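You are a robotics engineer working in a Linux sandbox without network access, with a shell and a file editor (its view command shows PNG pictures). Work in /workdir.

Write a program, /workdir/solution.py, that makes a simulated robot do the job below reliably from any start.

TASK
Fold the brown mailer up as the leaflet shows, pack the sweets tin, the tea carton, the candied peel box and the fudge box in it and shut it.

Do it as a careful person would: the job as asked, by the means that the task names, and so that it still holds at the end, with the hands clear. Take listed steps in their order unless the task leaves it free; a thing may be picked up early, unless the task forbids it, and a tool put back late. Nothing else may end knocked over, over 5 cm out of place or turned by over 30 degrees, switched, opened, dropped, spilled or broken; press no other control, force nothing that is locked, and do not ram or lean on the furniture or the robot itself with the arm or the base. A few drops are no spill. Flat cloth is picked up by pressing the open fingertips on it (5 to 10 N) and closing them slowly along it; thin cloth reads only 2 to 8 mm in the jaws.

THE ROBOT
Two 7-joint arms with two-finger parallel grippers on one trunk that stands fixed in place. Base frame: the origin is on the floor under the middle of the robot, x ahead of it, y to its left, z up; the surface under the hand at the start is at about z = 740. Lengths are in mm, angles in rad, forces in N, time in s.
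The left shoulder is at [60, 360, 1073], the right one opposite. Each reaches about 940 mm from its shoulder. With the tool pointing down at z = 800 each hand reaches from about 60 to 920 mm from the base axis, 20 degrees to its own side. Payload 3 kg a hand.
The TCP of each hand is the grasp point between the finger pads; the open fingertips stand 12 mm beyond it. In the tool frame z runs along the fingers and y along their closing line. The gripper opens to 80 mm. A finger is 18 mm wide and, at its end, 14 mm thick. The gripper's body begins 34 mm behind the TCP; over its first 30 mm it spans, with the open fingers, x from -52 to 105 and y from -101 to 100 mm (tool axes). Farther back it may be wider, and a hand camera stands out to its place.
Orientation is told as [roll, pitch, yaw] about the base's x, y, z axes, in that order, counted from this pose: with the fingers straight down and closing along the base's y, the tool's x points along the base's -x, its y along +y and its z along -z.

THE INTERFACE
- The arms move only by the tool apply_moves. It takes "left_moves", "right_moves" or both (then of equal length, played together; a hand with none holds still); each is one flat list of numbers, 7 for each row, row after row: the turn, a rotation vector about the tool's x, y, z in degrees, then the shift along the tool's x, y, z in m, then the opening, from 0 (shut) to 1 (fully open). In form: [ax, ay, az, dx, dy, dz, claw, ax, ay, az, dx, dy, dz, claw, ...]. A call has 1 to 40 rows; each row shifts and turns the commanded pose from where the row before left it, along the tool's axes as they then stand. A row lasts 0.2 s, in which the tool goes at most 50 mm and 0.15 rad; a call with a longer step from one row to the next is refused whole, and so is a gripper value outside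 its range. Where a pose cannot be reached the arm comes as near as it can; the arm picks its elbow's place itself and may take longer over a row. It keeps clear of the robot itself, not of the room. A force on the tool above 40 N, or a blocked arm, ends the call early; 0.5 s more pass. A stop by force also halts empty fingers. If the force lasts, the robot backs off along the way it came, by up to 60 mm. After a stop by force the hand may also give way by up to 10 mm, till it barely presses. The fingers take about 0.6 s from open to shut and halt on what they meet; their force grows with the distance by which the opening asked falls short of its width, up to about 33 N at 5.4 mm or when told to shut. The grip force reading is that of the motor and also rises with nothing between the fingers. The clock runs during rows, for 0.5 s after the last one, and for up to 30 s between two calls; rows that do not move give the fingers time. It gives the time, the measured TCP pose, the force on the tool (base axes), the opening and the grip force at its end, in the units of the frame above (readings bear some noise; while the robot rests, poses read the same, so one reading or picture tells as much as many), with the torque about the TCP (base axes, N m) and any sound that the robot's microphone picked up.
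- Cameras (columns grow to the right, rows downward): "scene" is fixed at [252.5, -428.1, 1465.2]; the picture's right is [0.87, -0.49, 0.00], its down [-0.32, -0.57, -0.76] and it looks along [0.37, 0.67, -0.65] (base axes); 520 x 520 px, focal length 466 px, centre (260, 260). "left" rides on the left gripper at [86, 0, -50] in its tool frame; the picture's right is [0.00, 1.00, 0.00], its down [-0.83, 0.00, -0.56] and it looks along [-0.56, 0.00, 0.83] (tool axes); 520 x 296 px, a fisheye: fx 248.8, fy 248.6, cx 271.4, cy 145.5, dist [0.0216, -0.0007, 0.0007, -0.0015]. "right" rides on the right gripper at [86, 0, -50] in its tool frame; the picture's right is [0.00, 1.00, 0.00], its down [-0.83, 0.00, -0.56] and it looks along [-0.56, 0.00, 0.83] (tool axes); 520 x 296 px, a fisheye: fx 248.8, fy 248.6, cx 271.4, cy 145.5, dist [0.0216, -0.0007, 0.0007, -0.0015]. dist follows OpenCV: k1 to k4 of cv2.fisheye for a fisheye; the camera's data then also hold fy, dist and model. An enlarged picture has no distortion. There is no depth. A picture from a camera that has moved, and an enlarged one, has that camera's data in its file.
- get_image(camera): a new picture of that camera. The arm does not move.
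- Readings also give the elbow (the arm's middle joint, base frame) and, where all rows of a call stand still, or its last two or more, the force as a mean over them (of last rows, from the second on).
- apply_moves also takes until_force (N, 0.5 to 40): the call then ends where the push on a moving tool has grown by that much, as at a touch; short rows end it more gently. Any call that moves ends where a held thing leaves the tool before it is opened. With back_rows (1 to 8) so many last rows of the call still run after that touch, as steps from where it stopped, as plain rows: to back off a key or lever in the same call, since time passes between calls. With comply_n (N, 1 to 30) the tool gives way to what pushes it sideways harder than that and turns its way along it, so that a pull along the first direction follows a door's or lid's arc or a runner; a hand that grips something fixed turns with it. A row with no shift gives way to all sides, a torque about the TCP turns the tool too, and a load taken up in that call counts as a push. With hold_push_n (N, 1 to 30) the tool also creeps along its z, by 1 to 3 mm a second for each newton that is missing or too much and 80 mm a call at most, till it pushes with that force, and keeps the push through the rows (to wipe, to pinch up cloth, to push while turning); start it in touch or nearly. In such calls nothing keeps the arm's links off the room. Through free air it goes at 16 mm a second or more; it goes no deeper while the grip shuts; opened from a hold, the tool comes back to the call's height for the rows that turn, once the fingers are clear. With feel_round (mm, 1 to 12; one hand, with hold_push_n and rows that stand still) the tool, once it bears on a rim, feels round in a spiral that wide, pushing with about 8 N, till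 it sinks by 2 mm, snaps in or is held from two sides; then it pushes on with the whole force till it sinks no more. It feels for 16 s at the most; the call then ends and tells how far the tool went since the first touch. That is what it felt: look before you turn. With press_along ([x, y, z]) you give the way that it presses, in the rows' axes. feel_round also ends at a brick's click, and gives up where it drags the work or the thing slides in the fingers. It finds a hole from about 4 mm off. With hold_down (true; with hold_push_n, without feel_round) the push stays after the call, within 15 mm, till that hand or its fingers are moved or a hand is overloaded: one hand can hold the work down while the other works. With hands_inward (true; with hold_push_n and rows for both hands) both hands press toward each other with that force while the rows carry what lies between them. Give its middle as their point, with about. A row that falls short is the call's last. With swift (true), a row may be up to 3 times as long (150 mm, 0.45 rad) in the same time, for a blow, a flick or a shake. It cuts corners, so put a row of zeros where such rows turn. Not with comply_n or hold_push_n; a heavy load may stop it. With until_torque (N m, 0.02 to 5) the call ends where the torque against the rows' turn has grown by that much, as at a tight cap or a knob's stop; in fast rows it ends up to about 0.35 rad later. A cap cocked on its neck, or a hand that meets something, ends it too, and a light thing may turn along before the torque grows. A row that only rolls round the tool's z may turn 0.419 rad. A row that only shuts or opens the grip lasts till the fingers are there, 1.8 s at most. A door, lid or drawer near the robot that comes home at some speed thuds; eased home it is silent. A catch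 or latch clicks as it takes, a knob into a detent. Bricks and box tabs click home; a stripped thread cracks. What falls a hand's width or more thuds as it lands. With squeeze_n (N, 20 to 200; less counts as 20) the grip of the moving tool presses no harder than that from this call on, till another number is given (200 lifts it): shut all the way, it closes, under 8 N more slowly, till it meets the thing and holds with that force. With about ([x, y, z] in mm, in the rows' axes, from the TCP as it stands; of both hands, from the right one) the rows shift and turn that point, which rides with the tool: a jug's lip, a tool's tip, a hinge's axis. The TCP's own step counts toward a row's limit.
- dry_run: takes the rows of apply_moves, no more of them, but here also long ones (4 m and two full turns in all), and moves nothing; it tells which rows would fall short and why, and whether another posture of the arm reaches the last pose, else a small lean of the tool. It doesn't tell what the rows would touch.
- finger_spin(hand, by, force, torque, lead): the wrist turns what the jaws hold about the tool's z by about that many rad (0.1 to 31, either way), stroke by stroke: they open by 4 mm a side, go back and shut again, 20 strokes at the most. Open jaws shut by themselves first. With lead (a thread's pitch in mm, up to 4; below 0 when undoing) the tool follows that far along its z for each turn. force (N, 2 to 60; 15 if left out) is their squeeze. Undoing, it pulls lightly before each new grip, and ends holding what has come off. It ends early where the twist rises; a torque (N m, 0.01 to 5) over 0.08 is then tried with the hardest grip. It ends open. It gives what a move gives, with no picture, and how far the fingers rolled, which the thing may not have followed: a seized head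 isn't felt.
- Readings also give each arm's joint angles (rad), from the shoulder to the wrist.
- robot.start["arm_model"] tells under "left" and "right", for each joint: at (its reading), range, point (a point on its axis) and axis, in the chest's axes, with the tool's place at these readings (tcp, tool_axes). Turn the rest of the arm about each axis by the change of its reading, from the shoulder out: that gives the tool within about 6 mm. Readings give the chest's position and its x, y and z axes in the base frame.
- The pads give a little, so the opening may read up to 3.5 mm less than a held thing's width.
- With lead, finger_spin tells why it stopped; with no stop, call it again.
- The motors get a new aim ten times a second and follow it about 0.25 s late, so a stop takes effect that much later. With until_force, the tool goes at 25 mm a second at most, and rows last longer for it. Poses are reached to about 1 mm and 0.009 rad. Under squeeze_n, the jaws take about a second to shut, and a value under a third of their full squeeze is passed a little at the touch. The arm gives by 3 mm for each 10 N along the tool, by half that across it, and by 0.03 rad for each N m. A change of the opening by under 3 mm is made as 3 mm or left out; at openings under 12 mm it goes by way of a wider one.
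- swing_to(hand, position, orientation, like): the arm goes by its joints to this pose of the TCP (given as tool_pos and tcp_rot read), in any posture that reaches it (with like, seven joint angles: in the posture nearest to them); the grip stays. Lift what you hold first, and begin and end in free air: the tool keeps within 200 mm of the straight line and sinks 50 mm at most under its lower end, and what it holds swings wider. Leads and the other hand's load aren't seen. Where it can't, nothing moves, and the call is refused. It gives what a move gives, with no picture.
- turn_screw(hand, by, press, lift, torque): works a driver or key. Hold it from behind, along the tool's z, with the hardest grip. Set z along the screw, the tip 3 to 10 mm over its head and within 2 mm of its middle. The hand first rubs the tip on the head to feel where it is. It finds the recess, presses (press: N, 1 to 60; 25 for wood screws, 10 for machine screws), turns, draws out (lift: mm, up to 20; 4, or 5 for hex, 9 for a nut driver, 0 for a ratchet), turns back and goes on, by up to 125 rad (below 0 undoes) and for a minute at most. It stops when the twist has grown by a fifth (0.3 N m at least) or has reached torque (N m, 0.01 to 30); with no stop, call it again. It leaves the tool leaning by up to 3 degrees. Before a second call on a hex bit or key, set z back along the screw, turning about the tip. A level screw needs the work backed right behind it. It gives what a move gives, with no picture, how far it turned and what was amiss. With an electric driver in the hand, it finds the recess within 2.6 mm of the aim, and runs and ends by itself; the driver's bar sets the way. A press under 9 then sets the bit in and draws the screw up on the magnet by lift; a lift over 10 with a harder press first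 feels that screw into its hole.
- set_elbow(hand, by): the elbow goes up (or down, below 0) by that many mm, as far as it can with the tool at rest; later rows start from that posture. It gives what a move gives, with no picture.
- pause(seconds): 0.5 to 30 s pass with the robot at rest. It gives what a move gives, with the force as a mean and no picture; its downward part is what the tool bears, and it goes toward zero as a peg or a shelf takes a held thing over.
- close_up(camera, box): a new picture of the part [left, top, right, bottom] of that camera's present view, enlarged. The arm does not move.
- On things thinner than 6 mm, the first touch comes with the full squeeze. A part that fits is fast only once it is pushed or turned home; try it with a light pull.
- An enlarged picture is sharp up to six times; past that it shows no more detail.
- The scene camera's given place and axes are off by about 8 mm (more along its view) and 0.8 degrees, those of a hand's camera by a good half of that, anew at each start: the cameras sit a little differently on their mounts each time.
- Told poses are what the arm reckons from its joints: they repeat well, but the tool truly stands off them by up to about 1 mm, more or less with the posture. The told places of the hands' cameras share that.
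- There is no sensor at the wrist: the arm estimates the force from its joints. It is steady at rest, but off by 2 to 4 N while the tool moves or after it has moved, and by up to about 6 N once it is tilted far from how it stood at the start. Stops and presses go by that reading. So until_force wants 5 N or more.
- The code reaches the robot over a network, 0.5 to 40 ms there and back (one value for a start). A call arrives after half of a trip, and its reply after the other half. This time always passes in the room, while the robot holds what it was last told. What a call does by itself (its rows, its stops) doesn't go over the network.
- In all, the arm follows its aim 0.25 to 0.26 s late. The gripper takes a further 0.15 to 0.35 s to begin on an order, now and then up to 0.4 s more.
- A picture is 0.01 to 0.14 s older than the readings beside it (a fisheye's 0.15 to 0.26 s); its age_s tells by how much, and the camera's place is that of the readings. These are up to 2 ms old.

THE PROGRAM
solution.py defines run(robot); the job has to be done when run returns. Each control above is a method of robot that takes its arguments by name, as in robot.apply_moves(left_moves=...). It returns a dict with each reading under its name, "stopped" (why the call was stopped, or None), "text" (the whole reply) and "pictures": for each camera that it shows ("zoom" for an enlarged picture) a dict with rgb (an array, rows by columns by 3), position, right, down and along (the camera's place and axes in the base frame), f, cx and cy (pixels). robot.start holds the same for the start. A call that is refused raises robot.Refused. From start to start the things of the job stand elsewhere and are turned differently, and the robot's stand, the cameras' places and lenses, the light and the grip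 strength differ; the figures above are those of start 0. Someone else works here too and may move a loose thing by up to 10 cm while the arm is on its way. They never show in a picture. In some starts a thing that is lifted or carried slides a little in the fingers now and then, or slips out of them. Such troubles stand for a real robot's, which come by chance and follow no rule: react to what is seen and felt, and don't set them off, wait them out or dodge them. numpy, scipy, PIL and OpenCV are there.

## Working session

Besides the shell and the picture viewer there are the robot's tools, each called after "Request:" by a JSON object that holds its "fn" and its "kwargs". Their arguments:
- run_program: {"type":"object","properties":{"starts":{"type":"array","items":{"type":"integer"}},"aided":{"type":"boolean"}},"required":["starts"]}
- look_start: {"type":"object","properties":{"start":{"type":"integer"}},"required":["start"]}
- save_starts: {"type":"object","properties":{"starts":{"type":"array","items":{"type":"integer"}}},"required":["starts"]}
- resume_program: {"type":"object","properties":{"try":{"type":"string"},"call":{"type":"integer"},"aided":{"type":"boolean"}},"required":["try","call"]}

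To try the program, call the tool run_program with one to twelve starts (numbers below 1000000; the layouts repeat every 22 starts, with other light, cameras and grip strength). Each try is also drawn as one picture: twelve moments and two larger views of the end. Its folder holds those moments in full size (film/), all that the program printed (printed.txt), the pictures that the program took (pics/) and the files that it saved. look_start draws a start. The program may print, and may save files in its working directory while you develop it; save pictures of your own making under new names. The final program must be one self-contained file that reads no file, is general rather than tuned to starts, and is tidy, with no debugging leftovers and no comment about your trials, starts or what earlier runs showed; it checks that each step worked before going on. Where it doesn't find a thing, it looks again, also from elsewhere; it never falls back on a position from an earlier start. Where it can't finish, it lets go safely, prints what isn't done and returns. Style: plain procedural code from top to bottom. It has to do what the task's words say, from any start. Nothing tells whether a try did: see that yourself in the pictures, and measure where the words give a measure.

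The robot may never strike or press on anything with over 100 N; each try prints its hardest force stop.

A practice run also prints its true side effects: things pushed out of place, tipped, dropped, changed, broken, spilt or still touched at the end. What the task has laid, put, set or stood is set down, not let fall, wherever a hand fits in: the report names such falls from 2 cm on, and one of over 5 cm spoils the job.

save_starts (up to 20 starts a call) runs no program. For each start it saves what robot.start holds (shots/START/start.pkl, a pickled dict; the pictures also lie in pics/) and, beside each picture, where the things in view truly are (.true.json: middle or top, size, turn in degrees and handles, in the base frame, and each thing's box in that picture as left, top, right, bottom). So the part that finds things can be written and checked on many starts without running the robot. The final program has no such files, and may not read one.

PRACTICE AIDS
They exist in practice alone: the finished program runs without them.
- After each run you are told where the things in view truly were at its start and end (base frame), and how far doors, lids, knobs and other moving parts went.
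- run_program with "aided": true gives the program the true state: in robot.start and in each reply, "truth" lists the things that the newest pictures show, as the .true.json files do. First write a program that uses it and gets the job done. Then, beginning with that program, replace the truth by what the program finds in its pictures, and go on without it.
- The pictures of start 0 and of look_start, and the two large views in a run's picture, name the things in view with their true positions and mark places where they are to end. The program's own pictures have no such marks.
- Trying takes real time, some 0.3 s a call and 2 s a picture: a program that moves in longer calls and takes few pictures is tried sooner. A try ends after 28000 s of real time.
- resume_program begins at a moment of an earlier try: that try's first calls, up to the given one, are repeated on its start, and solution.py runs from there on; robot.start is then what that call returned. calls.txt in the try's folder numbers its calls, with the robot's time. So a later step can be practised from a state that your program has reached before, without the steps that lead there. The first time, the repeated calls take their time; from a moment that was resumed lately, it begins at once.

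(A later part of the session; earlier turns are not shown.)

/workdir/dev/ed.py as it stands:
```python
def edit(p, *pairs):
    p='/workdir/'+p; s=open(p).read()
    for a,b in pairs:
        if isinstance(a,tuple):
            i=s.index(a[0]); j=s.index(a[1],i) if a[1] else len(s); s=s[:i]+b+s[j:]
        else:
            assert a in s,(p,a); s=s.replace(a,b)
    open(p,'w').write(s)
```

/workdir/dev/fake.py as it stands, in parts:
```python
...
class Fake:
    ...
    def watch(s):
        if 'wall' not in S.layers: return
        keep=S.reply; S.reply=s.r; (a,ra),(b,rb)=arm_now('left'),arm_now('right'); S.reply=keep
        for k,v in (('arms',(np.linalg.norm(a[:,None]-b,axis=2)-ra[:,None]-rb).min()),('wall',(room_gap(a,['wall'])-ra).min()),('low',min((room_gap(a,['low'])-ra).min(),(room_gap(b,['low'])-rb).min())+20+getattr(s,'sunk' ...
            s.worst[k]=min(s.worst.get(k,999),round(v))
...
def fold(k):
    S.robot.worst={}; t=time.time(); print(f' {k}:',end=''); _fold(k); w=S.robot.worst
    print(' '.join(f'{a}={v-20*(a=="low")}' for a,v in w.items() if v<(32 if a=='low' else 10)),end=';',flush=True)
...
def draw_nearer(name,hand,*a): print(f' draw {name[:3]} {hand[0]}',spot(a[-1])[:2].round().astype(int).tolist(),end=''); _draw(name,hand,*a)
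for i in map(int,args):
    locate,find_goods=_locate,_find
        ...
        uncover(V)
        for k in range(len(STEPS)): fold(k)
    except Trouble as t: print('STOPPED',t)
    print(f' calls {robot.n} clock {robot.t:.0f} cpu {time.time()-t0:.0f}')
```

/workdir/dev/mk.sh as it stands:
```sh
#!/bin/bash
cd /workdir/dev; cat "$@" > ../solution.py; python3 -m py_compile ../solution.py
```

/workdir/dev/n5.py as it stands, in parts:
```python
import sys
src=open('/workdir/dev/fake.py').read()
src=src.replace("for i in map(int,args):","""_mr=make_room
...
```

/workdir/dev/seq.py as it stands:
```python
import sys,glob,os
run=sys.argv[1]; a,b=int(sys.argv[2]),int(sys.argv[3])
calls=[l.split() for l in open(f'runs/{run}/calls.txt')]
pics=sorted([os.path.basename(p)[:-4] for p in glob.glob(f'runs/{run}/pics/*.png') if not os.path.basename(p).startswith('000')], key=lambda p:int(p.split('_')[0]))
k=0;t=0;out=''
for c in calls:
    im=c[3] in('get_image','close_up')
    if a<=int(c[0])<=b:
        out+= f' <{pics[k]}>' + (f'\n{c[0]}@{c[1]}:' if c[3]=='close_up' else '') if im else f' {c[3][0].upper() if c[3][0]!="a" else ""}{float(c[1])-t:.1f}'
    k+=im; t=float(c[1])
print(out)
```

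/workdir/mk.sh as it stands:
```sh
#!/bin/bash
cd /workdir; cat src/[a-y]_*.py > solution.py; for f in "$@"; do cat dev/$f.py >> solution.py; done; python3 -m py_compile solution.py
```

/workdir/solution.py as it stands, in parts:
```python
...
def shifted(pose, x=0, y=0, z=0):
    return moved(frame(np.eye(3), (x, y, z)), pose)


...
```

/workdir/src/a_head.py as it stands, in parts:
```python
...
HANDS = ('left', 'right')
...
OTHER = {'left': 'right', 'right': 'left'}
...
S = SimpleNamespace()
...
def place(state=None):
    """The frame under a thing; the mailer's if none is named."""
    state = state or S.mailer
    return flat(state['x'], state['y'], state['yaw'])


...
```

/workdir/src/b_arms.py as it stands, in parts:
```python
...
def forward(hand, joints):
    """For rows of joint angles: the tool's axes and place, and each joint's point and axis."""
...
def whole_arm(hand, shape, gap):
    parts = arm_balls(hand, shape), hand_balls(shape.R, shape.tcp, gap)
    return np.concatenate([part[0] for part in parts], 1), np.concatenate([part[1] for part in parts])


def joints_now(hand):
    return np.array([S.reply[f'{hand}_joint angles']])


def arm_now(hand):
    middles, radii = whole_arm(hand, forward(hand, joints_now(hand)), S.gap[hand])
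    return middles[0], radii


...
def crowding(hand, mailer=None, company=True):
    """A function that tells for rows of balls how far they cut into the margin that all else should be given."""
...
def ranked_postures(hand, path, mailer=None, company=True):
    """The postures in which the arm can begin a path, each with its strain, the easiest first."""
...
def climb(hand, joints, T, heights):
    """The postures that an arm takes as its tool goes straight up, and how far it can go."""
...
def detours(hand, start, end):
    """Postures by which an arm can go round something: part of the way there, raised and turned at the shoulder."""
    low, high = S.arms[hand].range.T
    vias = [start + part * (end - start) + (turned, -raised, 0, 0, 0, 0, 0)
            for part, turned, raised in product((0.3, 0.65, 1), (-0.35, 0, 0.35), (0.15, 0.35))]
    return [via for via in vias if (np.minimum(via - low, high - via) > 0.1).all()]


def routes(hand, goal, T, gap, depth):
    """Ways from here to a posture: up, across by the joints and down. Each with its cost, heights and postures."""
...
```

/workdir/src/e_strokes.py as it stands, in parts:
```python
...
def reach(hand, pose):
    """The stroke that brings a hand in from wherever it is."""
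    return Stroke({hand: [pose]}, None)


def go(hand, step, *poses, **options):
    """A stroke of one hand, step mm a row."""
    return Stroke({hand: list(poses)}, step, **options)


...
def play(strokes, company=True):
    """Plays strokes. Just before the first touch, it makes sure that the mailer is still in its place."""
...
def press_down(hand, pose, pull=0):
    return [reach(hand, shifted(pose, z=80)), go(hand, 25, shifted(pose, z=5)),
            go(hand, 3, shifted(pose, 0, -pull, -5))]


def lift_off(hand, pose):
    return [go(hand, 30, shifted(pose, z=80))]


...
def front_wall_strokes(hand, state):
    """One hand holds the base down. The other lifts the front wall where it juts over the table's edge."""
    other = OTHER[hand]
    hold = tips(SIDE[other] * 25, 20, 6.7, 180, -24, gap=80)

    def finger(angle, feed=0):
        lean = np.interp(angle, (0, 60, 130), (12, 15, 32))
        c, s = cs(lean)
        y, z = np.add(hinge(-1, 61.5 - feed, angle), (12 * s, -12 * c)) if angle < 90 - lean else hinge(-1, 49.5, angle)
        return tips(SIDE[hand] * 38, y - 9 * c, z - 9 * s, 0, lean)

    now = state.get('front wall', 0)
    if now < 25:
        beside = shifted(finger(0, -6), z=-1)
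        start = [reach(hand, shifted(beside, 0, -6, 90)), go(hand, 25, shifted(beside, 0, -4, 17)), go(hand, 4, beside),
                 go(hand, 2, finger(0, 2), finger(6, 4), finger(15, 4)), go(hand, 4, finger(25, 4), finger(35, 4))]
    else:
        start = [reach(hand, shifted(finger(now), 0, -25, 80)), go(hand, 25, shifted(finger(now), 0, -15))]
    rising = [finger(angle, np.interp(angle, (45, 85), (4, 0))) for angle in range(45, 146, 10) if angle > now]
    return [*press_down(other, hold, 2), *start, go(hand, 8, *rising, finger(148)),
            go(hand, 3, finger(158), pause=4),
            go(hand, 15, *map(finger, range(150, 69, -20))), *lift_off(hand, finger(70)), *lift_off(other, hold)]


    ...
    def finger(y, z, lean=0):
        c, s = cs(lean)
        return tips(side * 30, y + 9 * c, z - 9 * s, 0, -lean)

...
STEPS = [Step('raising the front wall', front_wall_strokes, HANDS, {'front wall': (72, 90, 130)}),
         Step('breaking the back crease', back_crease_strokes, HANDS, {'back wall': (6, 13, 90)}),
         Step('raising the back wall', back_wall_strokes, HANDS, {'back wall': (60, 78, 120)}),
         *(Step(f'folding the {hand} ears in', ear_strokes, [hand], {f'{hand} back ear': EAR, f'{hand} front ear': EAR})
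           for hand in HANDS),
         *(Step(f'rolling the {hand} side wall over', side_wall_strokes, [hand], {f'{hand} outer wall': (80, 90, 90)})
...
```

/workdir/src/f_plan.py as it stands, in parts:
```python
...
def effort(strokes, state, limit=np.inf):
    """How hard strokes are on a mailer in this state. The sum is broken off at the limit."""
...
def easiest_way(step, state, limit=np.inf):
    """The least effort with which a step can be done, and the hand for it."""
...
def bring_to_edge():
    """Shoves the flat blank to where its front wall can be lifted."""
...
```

```bash
cd /workdir && cat > /tmp/dbg.py <<'E'
src=open('/workdir/dev/fake.py').read()
src=src.replace("for i in map(int,args):", '''
_stage=stage
def stage(hand,path,company=True,limit=12):
    try: _stage(hand,path,company,limit)
    except NoWay:
        if limit==12:
            T,depth=place()@path[0].T,crowding(hand)
            print('\\nNOWAY',hand,[round(g[0],1) for g in ranked_postures(hand,path,None,True)[:4]],[round(g[0],1) for g in ranked_postures(hand,path,None,False)[:4]])
            for c,q in ranked_postures(hand,path,None,True)[:2]:
                print(round(c,1),q.round(2),sorted((round(r[0],1),int(r[1]),int(r[2]),len(r[3])) for r in routes(hand,q,T,path[0].gap,depth))[:3])
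            print('other',joints_now(OTHER[hand]).round(2), forward(OTHER[hand],joints_now(OTHER[hand])).points[0,[3,5]].round(), 'now', S.aim[hand][:3,3].round(), joints_now(hand).round(2))
        raise
for i in map(int,args):''').replace("range(len(STEPS))","range(1)")
exec(src)
E
timeout 500 python3 /tmp/dbg.py 4 3 19 7
```

```text
START 4 0:
NOWAY right [np.float64(0.9), np.float64(1.2), np.float64(1.2), np.float64(1.5)] [np.float64(0.9), np.float64(1.2), np.float64(1.2), np.float64(1.5)]
0.9 [ 1.04  0.42 -0.04  2.23 -0.41  0.42  1.44] [(np.float64(37.0), 240, 240, 2), (np.float64(37.1), 240, 240, 2), (np.float64(37.2), 240, 240, 2)]
1.2 [ 1.18  0.43 -0.18  2.23 -0.29  0.4   1.35] [(np.float64(37.0), 240, 240, 2), (np.float64(37.1), 240, 240, 2), (np.float64(37.2), 240, 240, 2)]
other [[ 0.04  0.69  0.33  1.98 -0.12  0.91 -2.78]] [[ 320.  324. 1267.]
 [ 547.  193.  975.]] now [554. -56. 982.] [[ 0.55  0.2   0.    2.06 -0.    0.89 -1.1 ]]
While raising the front wall: the right hand has no clear way to its next place.
; calls 14 clock 25 cpu 3
START 3 0:[398, 263, -78]low=5; calls 44 clock 83 cpu 7
START 19[516, 138, -127][516, 138, -127] 0:[454, 129, -95]
NOWAY right [np.float64(1.4), np.float64(1.4), np.float64(1.4), np.float64(1.6)] [np.float64(1.4), np.float64(1.4), np.float64(1.4), np.float64(1.6)]
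1.4 [ 1.29  0.37 -0.2   2.34 -0.34  0.39  1.51] [(np.float64(44.4), 160, 240, 2), (np.float64(44.6), 160, 240, 2), (np.float64(44.9), 160, 240, 2)]
1.4 [ 1.29  0.37 -0.2   2.34 -0.34  0.39  1.51] [(np.float64(44.4), 160, 240, 2), (np.float64(44.6), 160, 240, 2), (np.float64(44.9), 160, 240, 2)]
other [[ 0.37  0.56  0.05  2.17  0.14  0.81 -2.93]] [[ 281.  270. 1296.]
 [ 486.  170.  977.]] now [473. -95. 972.] [[ 0.17 -0.06  0.38  2.43  0.16  0.71 -1.04]]
While raising the front wall: the right hand has no clear way to its next place.
low=6; calls 64 clock 112 cpu 10
START 7 0:[593, 98, -16][510, 128, -90]arms=-4; calls 60 clock 115 cpu 9
```

```bash
cd /workdir && python3 - <<'E'
s=open('/tmp/dbg.py').read()
s=s.replace("_stage=stage\n", """_stage=stage
import inspect as I
_src=open('/workdir/src/b_arms.py').read()
_r=_src[_src.index('def routes'):_src.index('def swing')].replace('def routes','def routes2').replace("for via in detours(hand, ends[0][i], ends[1][j]) if cost > 1.5","for i, j in pairs for via in detours(hand, ends[0][i], ends[1][j])")
exec(_r)
""").replace("for r in routes(hand,q,T,path[0].gap,depth))[:3])","for r in routes2(hand,q,T,path[0].gap,depth))[:8])").replace("(round(r[0],1)","(round(float(r[0]),1)")
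open('/tmp/dbg2.py','w').write(s)
E
timeout 500 python3 /tmp/dbg2.py 4 19
```

```text
START 4 0:
NOWAY right [np.float64(0.9), np.float64(1.2), np.float64(1.2), np.float64(1.5)] [np.float64(0.9), np.float64(1.2), np.float64(1.2), np.float64(1.5)]
0.9 [ 1.04  0.42 -0.04  2.23 -0.41  0.42  1.44] [(27.5, 0, 80, 2), (28.6, 80, 80, 2), (29.3, 80, 80, 2), (31.4, 160, 80, 2), (31.9, 240, 80, 2), (36.1, 160, 80, 2), (36.3, 160, 80, 2), (36.9, 0, 240, 2)]
1.2 [ 1.18  0.43 -0.18  2.23 -0.29  0.4   1.35] [(28.1, 80, 80, 2), (28.7, 0, 80, 2), (29.0, 80, 80, 2), (31.1, 160, 80, 2), (31.6, 240, 80, 2), (35.9, 160, 80, 2), (36.0, 160, 80, 2), (36.9, 0, 240, 2)]
other [[ 0.04  0.69  0.33  1.98 -0.12  0.91 -2.78]] [[ 320.  324. 1267.]
 [ 547.  193.  975.]] now [554. -56. 982.] [[ 0.55  0.2   0.    2.06 -0.    0.89 -1.1 ]]
While raising the front wall: the right hand has no clear way to its next place.
; calls 14 clock 25 cpu 5
START 19[516, 138, -127][516, 138, -127] 0:[454, 129, -95]
NOWAY right [np.float64(1.4), np.float64(1.4), np.float64(1.4), np.float64(1.6)] [np.float64(1.4), np.float64(1.4), np.float64(1.4), np.float64(1.6)]
1.4 [ 1.29  0.37 -0.2   2.34 -0.34  0.39  1.51] [(19.9, 160, 80, 2), (25.3, 80, 80, 2), (28.6, 0, 80, 2), (32.1, 0, 80, 2), (32.5, 80, 80, 2), (33.3, 80, 0, 2), (35.9, 80, 160, 2), (35.9, 160, 160, 2)]
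1.4 [ 1.29  0.37 -0.2   2.34 -0.34  0.39  1.51] [(19.9, 160, 80, 2), (25.3, 80, 80, 2), (28.6, 0, 80, 2), (32.1, 0, 80, 2), (32.5, 80, 80, 2), (33.3, 80, 0, 2), (35.9, 80, 160, 2), (35.9, 160, 160, 2)]
other [[ 0.37  0.56  0.05  2.17  0.14  0.81 -2.93]] [[ 281.  270. 1296.]
 [ 486.  170.  977.]] now [473. -95. 972.] [[ 0.17 -0.06  0.38  2.43  0.16  0.71 -1.04]]
While raising the front wall: the right hand has no clear way to its next place.
low=6; calls 64 clock 112 cpu 12
```

```bash
cd /workdir && python3 - <<'E'
s=open('/tmp/dbg2.py').read()
s=s.replace("            print('other'", """            c,q=ranked_postures(hand,path,None,True)[0]; r=min(routes2(hand,q,T,path[0].gap,depth),key=lambda r:r[0]); hs=np.arange(0,281,40)
            e0,e1=climb(hand, joints_now(hand), S.aim[hand], hs), climb(hand, q[None], T, hs)
            oth,orad=arm_now(OTHER[hand])
            st=[e0[r[1]//40],*r[3]]
            for tag,Q in (('start',e0),('goal',e1),('across',np.vstack([np.linspace(a,b,7) for a,b in zip(st,st[1:])]))):
                m,rad=whole_arm(hand,forward(hand,Q),80 if tag!='goal' else path[0].gap); D=np.linalg.norm(m[:,:,None]-oth,axis=-1)-orad-rad[:,None]
                print(tag,depth(m,rad).round().astype(int),[(int(d.min()),*map(int,np.unravel_index(d.argmin(),d.shape))) for d in D])
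            print('other'""")
open('/tmp/dbg3.py','w').write(s)
E
timeout 500 python3 /tmp/dbg3.py 4 19 | grep -v "^[0-9]"
```

```text
START 4 0:
NOWAY right [np.float64(0.9), np.float64(1.2), np.float64(1.2), np.float64(1.5)] [np.float64(0.9), np.float64(1.2), np.float64(1.2), np.float64(1.5)]
start [0 0 0 0 0 0 0 0] [(86, 25, 7), (106, 25, 7), (131, 25, 7), (157, 25, 6), (179, 11, 6), (198, 11, 6), (222, 11, 6), (249, 11, 6)]
goal [ 0 14 32 48 43 40 35 30] [(50, 30, 5), (32, 26, 6), (13, 26, 5), (-1, 26, 5), (3, 26, 5), (5, 21, 5), (10, 21, 5), (15, 22, 3)]
across [ 0  0 19 35 29 29 27 27 35 21 23 22 38 32] [(86, 25, 7), (55, 25, 7), (27, 25, 6), (11, 25, 5), (17, 25, 5), (17, 26, 2), (18, 26, 2), (18, 26, 2), (11, 26, 2), (25, 26, 2), (22, 25, 5), (23, 25, 5), (7, 26, 5), (13, 26, 5)]
other [[ 0.04  0.69  0.33  1.98 -0.12  0.91 -2.78]] [[ 320.  324. 1267.]
 [ 547.  193.  975.]] now [554. -56. 982.] [[ 0.55  0.2   0.    2.06 -0.    0.89 -1.1 ]]
While raising the front wall: the right hand has no clear way to its next place.
; calls 14 clock 25 cpu 6
START 19[516, 138, -127][516, 138, -127] 0:[454, 129, -95]
NOWAY right [np.float64(1.4), np.float64(1.4), np.float64(1.4), np.float64(1.6)] [np.float64(1.4), np.float64(1.4), np.float64(1.4), np.float64(1.6)]
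start [0 0 0 0 0 0 0 0] [(101, 25, 7), (118, 25, 7), (136, 25, 6), (154, 25, 6), (169, 11, 6), (187, 11, 6), (209, 11, 5), (227, 11, 5)]
goal [ 0  1 27 46 45 42 52 62] [(50, 30, 5), (44, 29, 5), (18, 26, 5), (0, 26, 5), (0, 26, 5), (3, 22, 4), (-6, 22, 4), (-16, 22, 3)]
across [ 0  0  0  6 32 27 28 28 29 29 22 20 29 27] [(169, 11, 6), (119, 11, 6), (76, 11, 6), (39, 25, 5), (13, 25, 5), (18, 26, 2), (18, 26, 2), (18, 26, 2), (16, 30, 2), (16, 30, 2), (24, 30, 2), (26, 26, 5), (16, 26, 5), (18, 26, 5)]
other [[ 0.37  0.56  0.05  2.17  0.14  0.81 -2.93]] [[ 281.  270. 1296.]
 [ 486.  170.  977.]] now [473. -95. 972.] [[ 0.17 -0.06  0.38  2.43  0.16  0.71 -1.04]]
While raising the front wall: the right hand has no clear way to its next place.
low=6; calls 64 clock 112 cpu 14
```

```bash
cd /workdir && cp -r src src_118 && cat > /tmp/run0.sh <<'E'
cd /workdir
sed "s/range(len(STEPS))/range(1)/; s/else 10))/else 25))/" dev/fake.py > /tmp/fake0.py
for g in "0 1 2 3 4" "6 7 8 9 10 11" "12 13 14 15" "16 17 18 19 20 21"; do (for i in $g; do OMP_NUM_THREADS=1 python3 /tmp/fake0.py $i 2>&1 | tail -3 | tr '\n' ' '; echo; done > "/tmp/$1_${g:0:1}${g:1:1}.txt") & done; wait; cat /tmp/$1_*.txt | sort -k2 -n | cut -c1-220
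E
nproc; head -20 dev/p2.py; ./mk.sh; time bash /tmp/run0.sh old
```

```text
2
exec(open('/workdir/dev/common.py').read())
def setup(i):
    import glob
    run=os.path.basename(sorted(glob.glob(f'/workdir/runs/07[2-9]_start{i}'))[0])
    d=load_run(run); V=views_of(d,d['shots'][:5])
    S.mailer=search(V[:3],'mailer',flat(0,0,0),((100,1050),(-750,750),6))[0][0]
    S.mailer=fit(V[:3], S.mailer, dict(x=30, y=30, yaw=10), (30, 20, 12, 6, 3), CAMERAS)[0]
    S.mailer,q=fit(V,S.mailer,dict(x=10,y=10,yaw=3),(8,5,3,2,2),CAMERAS)
    S.table=find_table(V); map_room(V); S.working, S.holding, S.packed, S.piles, S.mishaps = 'left', None, [], {1: 3, -1: 3}, []; return V
def picture(states):
    im=np.full((*S.free.shape,3),200,np.uint8); im[:75]=120
    for k,c in (('wall',(255,0,0)),('tall',(255,0,255)),('low',(0,0,255)),('goods',(0,160,0))): im[S.layers[k][1]==0]=c
    for st,c in zip(states,[(120,80,30),(255,255,0),(0,255,255),(255,255,255),(0,0,0),(255,128,0),(128,0,255),(0,100,100)]):
        m=footprint(st,S.table,*MAP); im[(m>0)&(cv2.erode(m,np.ones((3,3)))==0)]=c
    return im[40:230,100:]
if __name__=='__main__':
  ims=[]
  for i in map(int,sys.argv[1:]):
    setup(i); sts=[S.mailer]; t0=time.time()
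    p,c=spot_at_edge(); print(i,spot(S.mailer),'edge',p,round(c,1),round(time.time()-t0)); S.mailer=put(S.mailer,p); sts.append(S.mailer)
START 0 0:[411, 92, -90]arms=10; calls 46 clock 85 cpu 19 
START 1 0:[408, 104, -90]arms=10; calls 44 clock 82 cpu 17 
START 2 0:[507, 152, -90]arms=-2 low=9; calls 44 clock 83 cpu 16 
START 3 0:[398, 263, -78]arms=18 low=5; calls 44 clock 83 cpu 17 
START 4 0:While raising the front wall: the right hand has no clear way to its next place. ; calls 14 clock 25 cpu 3 
START 6 0:[360, 128, -90]arms=13; calls 44 clock 88 cpu 17 
START 7 0:[593, 98, -16][510, 128, -90]arms=-4; calls 60 clock 115 cpu 21 
START 8 0:[458, 132, -90]While raising the front wall: the right hand has no clear way to its next place. ; calls 30 clock 51 cpu 14 
START 9 0:[357, 104, -90]arms=15; calls 45 clock 83 cpu 12 
START 10[485, 69, -112][485, 69, -112] 0:[409, 76, -91]arms=10; calls 80 clock 144 cpu 14 
START 11 0:[357, 128, -90]arms=14; calls 45 clock 82 cpu 6 
START 12 0:[488, -300, -134]arms=20; calls 42 clock 79 cpu 12 
START 13[441, 171, -153][441, 171, -153] 0:[379, 162, -130][312, 164, -90]arms=20; calls 96 clock 174 cpu 29 
START 14 0:[407, 132, -89]arms=12; calls 46 clock 85 cpu 17 
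START 15 0:[360, 128, -90]arms=13; calls 45 clock 85 cpu 15 
START 16[588, -349, -165][588, -349, -165] 0:[530, -257, -134]arms=22; calls 79 clock 142 cpu 22 
START 17 0:[407, 132, -89]arms=12; calls 44 clock 82 cpu 18 
START 18 0:[410, 72, -89]arms=4; calls 47 clock 86 cpu 17 
START 19[516, 138, -127][516, 138, -127] 0:[454, 129, -95]While raising the front wall: the right hand has no clear way to its next place. low=6; calls 64 clock 112 cpu 23 
START 20 0:[510, 116, -90]arms=-4; calls 44 clock 83 cpu 7 
START 21 0:[432, 130, -66][396, 143, -78]arms=20 low=11; calls 60 clock 109 cpu 10 
real	2m32.254s
user	4m41.867s
sys	0m9.288s
```

```bash
cd /workdir && python3 - <<'E'
import sys; sys.path.insert(0,'dev')
from ed import edit
edit('src/e_strokes.py', ("return [*press_down(other, hold, 2), *start, go(hand, 8, *rising, finger(148)),", "return [start[0], *press_down(other, hold, 2), *start[1:], go(hand, 8, *rising, finger(148)),"))
E
./mk.sh; time bash /tmp/run0.sh new
```

```text
START 0 0:[411, 92, -90]arms=10; calls 45 clock 82 cpu 15 
START 1 0:[408, 104, -90]arms=10; calls 43 clock 79 cpu 17 
START 2 0:[507, 152, -90]arms=-2 low=9; calls 43 clock 79 cpu 17 
START 3 0:[398, 263, -78]arms=18 low=5; calls 43 clock 81 cpu 15 
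START 4 0:arms=-6; calls 27 clock 53 cpu 7 
START 6 0:[360, 128, -90]arms=13; calls 43 clock 85 cpu 18 
START 7 0:[593, 98, -16][510, 128, -90]arms=-4; calls 59 clock 111 cpu 22 
START 8 0:[458, 132, -90]arms=4; calls 43 clock 79 cpu 18 
START 9 0:[357, 104, -90]arms=18; calls 46 clock 83 cpu 14 
START 10[485, 69, -112][485, 69, -112] 0:[409, 76, -91]arms=10; calls 79 clock 141 cpu 11 
START 11 0:[357, 128, -90]arms=18; calls 46 clock 82 cpu 7 
START 12 0:[488, -300, -134]arms=20; calls 42 clock 79 cpu 11 
START 13[441, 171, -153][441, 171, -153] 0:[379, 162, -130][312, 164, -90]arms=20; calls 96 clock 173 cpu 30 
START 14 0:[407, 132, -89]arms=12; calls 45 clock 82 cpu 16 
START 15 0:[360, 128, -90]arms=18; calls 44 clock 80 cpu 14 
START 16[588, -349, -165][588, -349, -165] 0:[530, -257, -134]arms=22; calls 79 clock 142 cpu 20 
START 17 0:[407, 132, -89]arms=12; calls 43 clock 79 cpu 15 
START 18 0:[410, 72, -89]arms=4; calls 46 clock 85 cpu 17 
START 19[516, 138, -127][516, 138, -127] 0:[454, 129, -95]arms=8 low=6; calls 77 clock 140 cpu 23 
START 20 0:[510, 116, -90]arms=-4; calls 43 clock 79 cpu 6 
START 21 0:[432, 130, -66][396, 143, -78]arms=20 low=11; calls 60 clock 106 cpu 10 
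real	2m24.748s
user	4m34.906s
sys	0m7.430s
```

```bash
cd /workdir && python3 - <<'E'
s=open('/workdir/dev/fake.py').read()
s=s.replace("        for k in range(len(STEPS)): fold(k)\n","""        bring_to_edge(); import copy
        keep=copy.deepcopy((robot.r,robot.T,S.aim,S.gap,S.reply)); chosen=easiest_way(STEPS[0],S.mailer)[1]
        for h in HANDS:
            robot.r,robot.T,S.aim,S.gap,S.reply=copy.deepcopy(keep); robot.worst={}; robot.who=None
            st=front_wall_strokes(h,S.mailer); e=effort(st,S.mailer)
            try: play(st); print(' |',h,'*'*(h==chosen),round(e,1),robot.worst['arms'],robot.who,end='')
            except Trouble as t: print(' |',h,'*'*(h==chosen),round(e,1),'NOWAY',end='')
""").replace("        for k,v in (('arms'","        D=np.linalg.norm(a[:,None]-b,axis=2)-ra[:,None]-rb\n        if D.min()<s.worst.get('arms',999): s.who=(*map(int,np.unravel_index(D.argmin(),D.shape)),s.n-getattr(s,'n0',0))\n        for k,v in (('arms'").replace("robot.who=None","robot.who=None; robot.n0=robot.n")
open('/tmp/fake1.py','w').write(s)
E
(OMP_NUM_THREADS=1 python3 /tmp/fake1.py 0 2 3 4 6 7 8 9 12 > /tmp/g1.txt 2>&1 &  OMP_NUM_THREADS=1 python3 /tmp/fake1.py 13 14 16 18 19 20 21 11 > /tmp/g2.txt 2>&1; wait); cat /tmp/g1.txt /tmp/g2.txt | cut -c1-200; grep -l "raising the front wall: stopped" runs/1*/printed.txt
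```

```text
START 0[411, 92, -90] | left  1.2 13 (27, 6, 14) | right * 1.2 10 (6, 26, 14) calls 56 clock 107 cpu 6
START 2[507, 152, -90] | left  2.5 4 (7, 6, 10) | right * 0.9 -2 (6, 26, 14) calls 54 clock 104 cpu 6
START 3[398, 263, -78] | left  7.0 -17 (7, 7, 13) | right * 1.1 18 (6, 26, 14) calls 56 clock 107 cpu 6
START 4 | left  2.4 -2 (7, 6, 10) | right * 0.9 -6 (6, 26, 14) calls 38 clock 79 cpu 2
START 6[360, 128, -90] | left  inf NOWAY | right * 1.0 18 (6, 26, 14) calls 38 clock 75 cpu 5
START 7[593, 98, -16][510, 128, -90] | left  2.5 3 (27, 6, 14) | right * 0.9 -4 (6, 26, 14) calls 70 clock 136 cpu 9
START 8[458, 132, -90] | left  2.5 19 (27, 6, 14) | right * 1.2 4 (6, 26, 14) calls 54 clock 104 cpu 6
START 9[357, 104, -90] | left  inf NOWAY | right * 1.0 18 (6, 26, 14) calls 41 clock 75 cpu 4
START 12[488, -300, -134] | left * 0.0 20 (27, 7, 14) | right  inf NOWAY calls 40 clock 75 cpu 4
START 13[441, 171, -153][441, 171, -153][379, 162, -130][312, 164, -90] | left  inf NOWAY | right * 0.8 20 (7, 25, 15) calls 91 clock 163 cpu 12
START 14[407, 132, -89] | left  2.7 22 (27, 7, 14) | right * 1.3 12 (6, 26, 14) calls 56 clock 107 cpu 5
START 16[588, -349, -165][588, -349, -165][530, -257, -134] | left * 0.0 22 (27, 7, 14) | right  inf NOWAY calls 77 clock 139 cpu 8
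START 18[410, 72, -89] | left * 1.2 4 (27, 6, 14) | right  1.2 10 (6, 26, 14) calls 57 clock 110 cpu 6
START 19[516, 138, -127][516, 138, -127][454, 129, -95] | left  2.4 25 (13, 25, 11) | right * 1.4 8 (6, 26, 14) calls 88 clock 165 cpu 10
START 20[510, 116, -90] | left  2.3 11 (27, 6, 14) | right * 0.9 -4 (6, 26, 14) calls 54 clock 104 cpu 5
START 21[432, 130, -66][396, 143, -78] | left  2.3 15 (27, 6, 14) | right * 1.4 20 (7, 26, 14) calls 71 clock 132 cpu 9
START 11[357, 128, -90] | left  inf NOWAY | right * 1.0 18 (6, 26, 14) calls 41 clock 74 cpu 5
runs/110_start50/printed.txt
runs/113_start21/printed.txt
```

```bash
cd /workdir && python3 - <<'E'
import sys; sys.path.insert(0,'dev')
from ed import edit
edit('src/e_strokes.py', ("*lift_off(hand, finger(70)), *lift_off(other, hold)]", "*lift_off(other, hold), *lift_off(hand, finger(70))]"))
E
./mk.sh; (OMP_NUM_THREADS=1 python3 /tmp/fake1.py 0 2 3 4 6 7 8 9 12 > /tmp/g1.txt 2>&1 &  OMP_NUM_THREADS=1 python3 /tmp/fake1.py 13 14 16 18 19 20 21 11 > /tmp/g2.txt 2>&1; wait); cat /tmp/g1.txt /tmp/g2.txt | cut -c1-200; grep -h "raising the front wall: stopped" -B3 runs/110_start50/printed.txt | cut -c1-250;  python3 dev/seq.py 113_start21 0 100
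```

```text
START 0[411, 92, -90] | left  1.2 25 (13, 25, 11) | right * 1.2 25 (25, 21, 11) calls 56 clock 107 cpu 6
START 2[507, 152, -90] | left  2.5 4 (7, 6, 10) | right * 0.9 25 (25, 21, 11) calls 54 clock 104 cpu 6
START 3[398, 263, -78] | left  7.0 -17 (7, 7, 13) | right * 1.1 25 (25, 21, 11) calls 56 clock 107 cpu 5
START 4 | left  2.4 -2 (7, 6, 10) | right * 0.9 25 (25, 21, 11) calls 38 clock 79 cpu 2
START 6[360, 128, -90] | left  inf NOWAY | right * 1.0 25 (25, 21, 11) calls 38 clock 75 cpu 5
START 7[593, 98, -16][510, 128, -90] | left  2.5 9 (7, 5, 13) | right * 0.9 25 (25, 21, 11) calls 70 clock 136 cpu 8
START 8[458, 132, -90] | left  2.5 25 (13, 25, 11) | right * 1.2 25 (25, 21, 11) calls 54 clock 104 cpu 6
START 9[357, 104, -90] | left  inf NOWAY | right * 1.0 25 (25, 21, 11) calls 41 clock 75 cpu 4
START 12[488, -300, -134] | left * 0.0 25 (13, 25, 11) | right  inf NOWAY calls 40 clock 75 cpu 4
START 13[441, 171, -153][441, 171, -153][379, 162, -130][312, 164, -90] | left  inf NOWAY | right * 0.8 25 (25, 21, 12) calls 91 clock 163 cpu 11
START 14[407, 132, -89] | left  2.7 25 (13, 25, 11) | right * 1.3 25 (25, 21, 11) calls 56 clock 107 cpu 5
START 16[588, -349, -165][588, -349, -165][530, -257, -134] | left * 0.0 25 (13, 25, 11) | right  inf NOWAY calls 77 clock 139 cpu 8
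START 18[410, 72, -89] | left * 1.2 25 (13, 25, 11) | right  1.2 25 (25, 21, 11) calls 57 clock 110 cpu 6
START 19[516, 138, -127][516, 138, -127][454, 129, -95] | left  2.4 25 (13, 25, 11) | right * 1.4 25 (25, 21, 11) calls 88 clock 165 cpu 10
START 20[510, 116, -90] | left  2.3 14 (7, 6, 10) | right * 0.9 25 (25, 21, 11) calls 54 clock 104 cpu 5
START 21[432, 130, -66][396, 143, -78] | left  2.3 25 (13, 25, 11) | right * 1.4 25 (25, 21, 11) calls 71 clock 132 cpu 9
START 11[357, 128, -90] | left  inf NOWAY | right * 1.0 25 (25, 21, 11) calls 41 clock 74 cpu 4
[11] survey (496.9,153.7,-36.6)   | off -0.5,0.5,0.4 {'swe': (428, 395, 54), 'tea': (400, 522, 87), 'can': (531, 491, 103), 'fud': (648, 529, 169)}
--0@11 [32] q0.75 [363. 129. -90.]   | off -0.8,-0.3,0.3
   STOP 44 apply_moves stopped in row 10 (left hand): the force on the tool passed its limit at 40 N (the reading
While raising the front wall: stopped in row 10 (left hand): the force on the tool passed its limit at 40 N (the readings are from after the stop).
 S2.0 S1.6 P1.0 <004_left> <005_right> S3.4 S3.1 P1.0 <010_left> <011_right> <012_zoom>
11@12.3: S7.1 1.7 S1.7 1.7 P1.0 <020_left> <021_right> 1.5 1.7 2.0 3.3 1.1 1.1 S2.3 2.5 S2.9 2.0 P1.0 <036_left> <037_right> <038_zoom>
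32@47.1: S5.8 1.9 S1.3 1.9 P1.0 <046_left> <047_right> 1.5 1.7 1.9 2.8 1.1 1.0 S1.7 1.5 S3.1 1.5 P1.1 <062_left> <063_right> <064_zoom>
53@78.1: S4.2 P1.1 <068_left> <069_right> 1.3 1.3 S4.7 2.6 1.1 1.5 1.8 1.4 1.3 S2.6 S2.7 1.8 S3.1 P1.0 <088_left> <089_right> <090_zoom>
74@111.8: S6.1 P1.0 <094_left> <095_right> 1.3 1.3 S4.8 2.5 1.1 1.6 3.3 1.7 5.2 1.1 P4.5 2.5 1.1 1.2 S4.4 1.5 S2.8 P1.1 <119_left> <120_right> <121_zoom>
99@162.1: S7.7
```

```bash
cd /workdir && python3 - <<'E'
import sys; sys.path.insert(0,'dev')
from ed import edit
edit('src/e_strokes.py',
("""        start = [reach(hand, shifted(beside, 0, -6, 90)), go(hand, 25, shifted(beside, 0, -4, 17)), go(hand, 4, beside),
""","""        above = shifted(beside, 0, -6, 90)
        start = [go(hand, 25, shifted(beside, 0, -4, 17)), go(hand, 4, beside),
"""),
("""        start = [reach(hand, shifted(finger(now), 0, -25, 80)), go(hand, 25, shifted(finger(now), 0, -15))]
""","""        above, start = shifted(finger(now), 0, -25, 80), [go(hand, 25, shifted(finger(now), 0, -15))]
"""),
("return [start[0], *press_down(other, hold, 2), *start[1:], go(", "return [reach(hand, above), *press_down(other, hold, 2), *start, go("))
E
./mk.sh; diff dev/sol_118.py solution.py; awk 'length>120' solution.py; python3 /tmp/fake0.py 4; cp solution.py dev/sol_121.py
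```

```text
1101c1101,1102
<         start = [reach(hand, shifted(beside, 0, -6, 90)), go(hand, 25, shifted(beside, 0, -4, 17)), go(hand, 4, beside),
---
>         above = shifted(beside, 0, -6, 90)
>         start = [go(hand, 25, shifted(beside, 0, -4, 17)), go(hand, 4, beside),
1104c1105
<         start = [reach(hand, shifted(finger(now), 0, -25, 80)), go(hand, 25, shifted(finger(now), 0, -15))]
---
>         above, start = shifted(finger(now), 0, -25, 80), [go(hand, 25, shifted(finger(now), 0, -15))]
1106c1107
<     return [*press_down(other, hold, 2), *start, go(hand, 8, *rising, finger(148)),
---
>     return [reach(hand, above), *press_down(other, hold, 2), *start, go(hand, 8, *rising, finger(148)),
1108c1109
<             go(hand, 15, *map(finger, range(150, 69, -20))), *lift_off(hand, finger(70)), *lift_off(other, hold)]
---
>             go(hand, 15, *map(finger, range(150, 69, -20))), *lift_off(other, hold), *lift_off(hand, finger(70))]
START 4 0:; calls 27 clock 53 cpu 4
```

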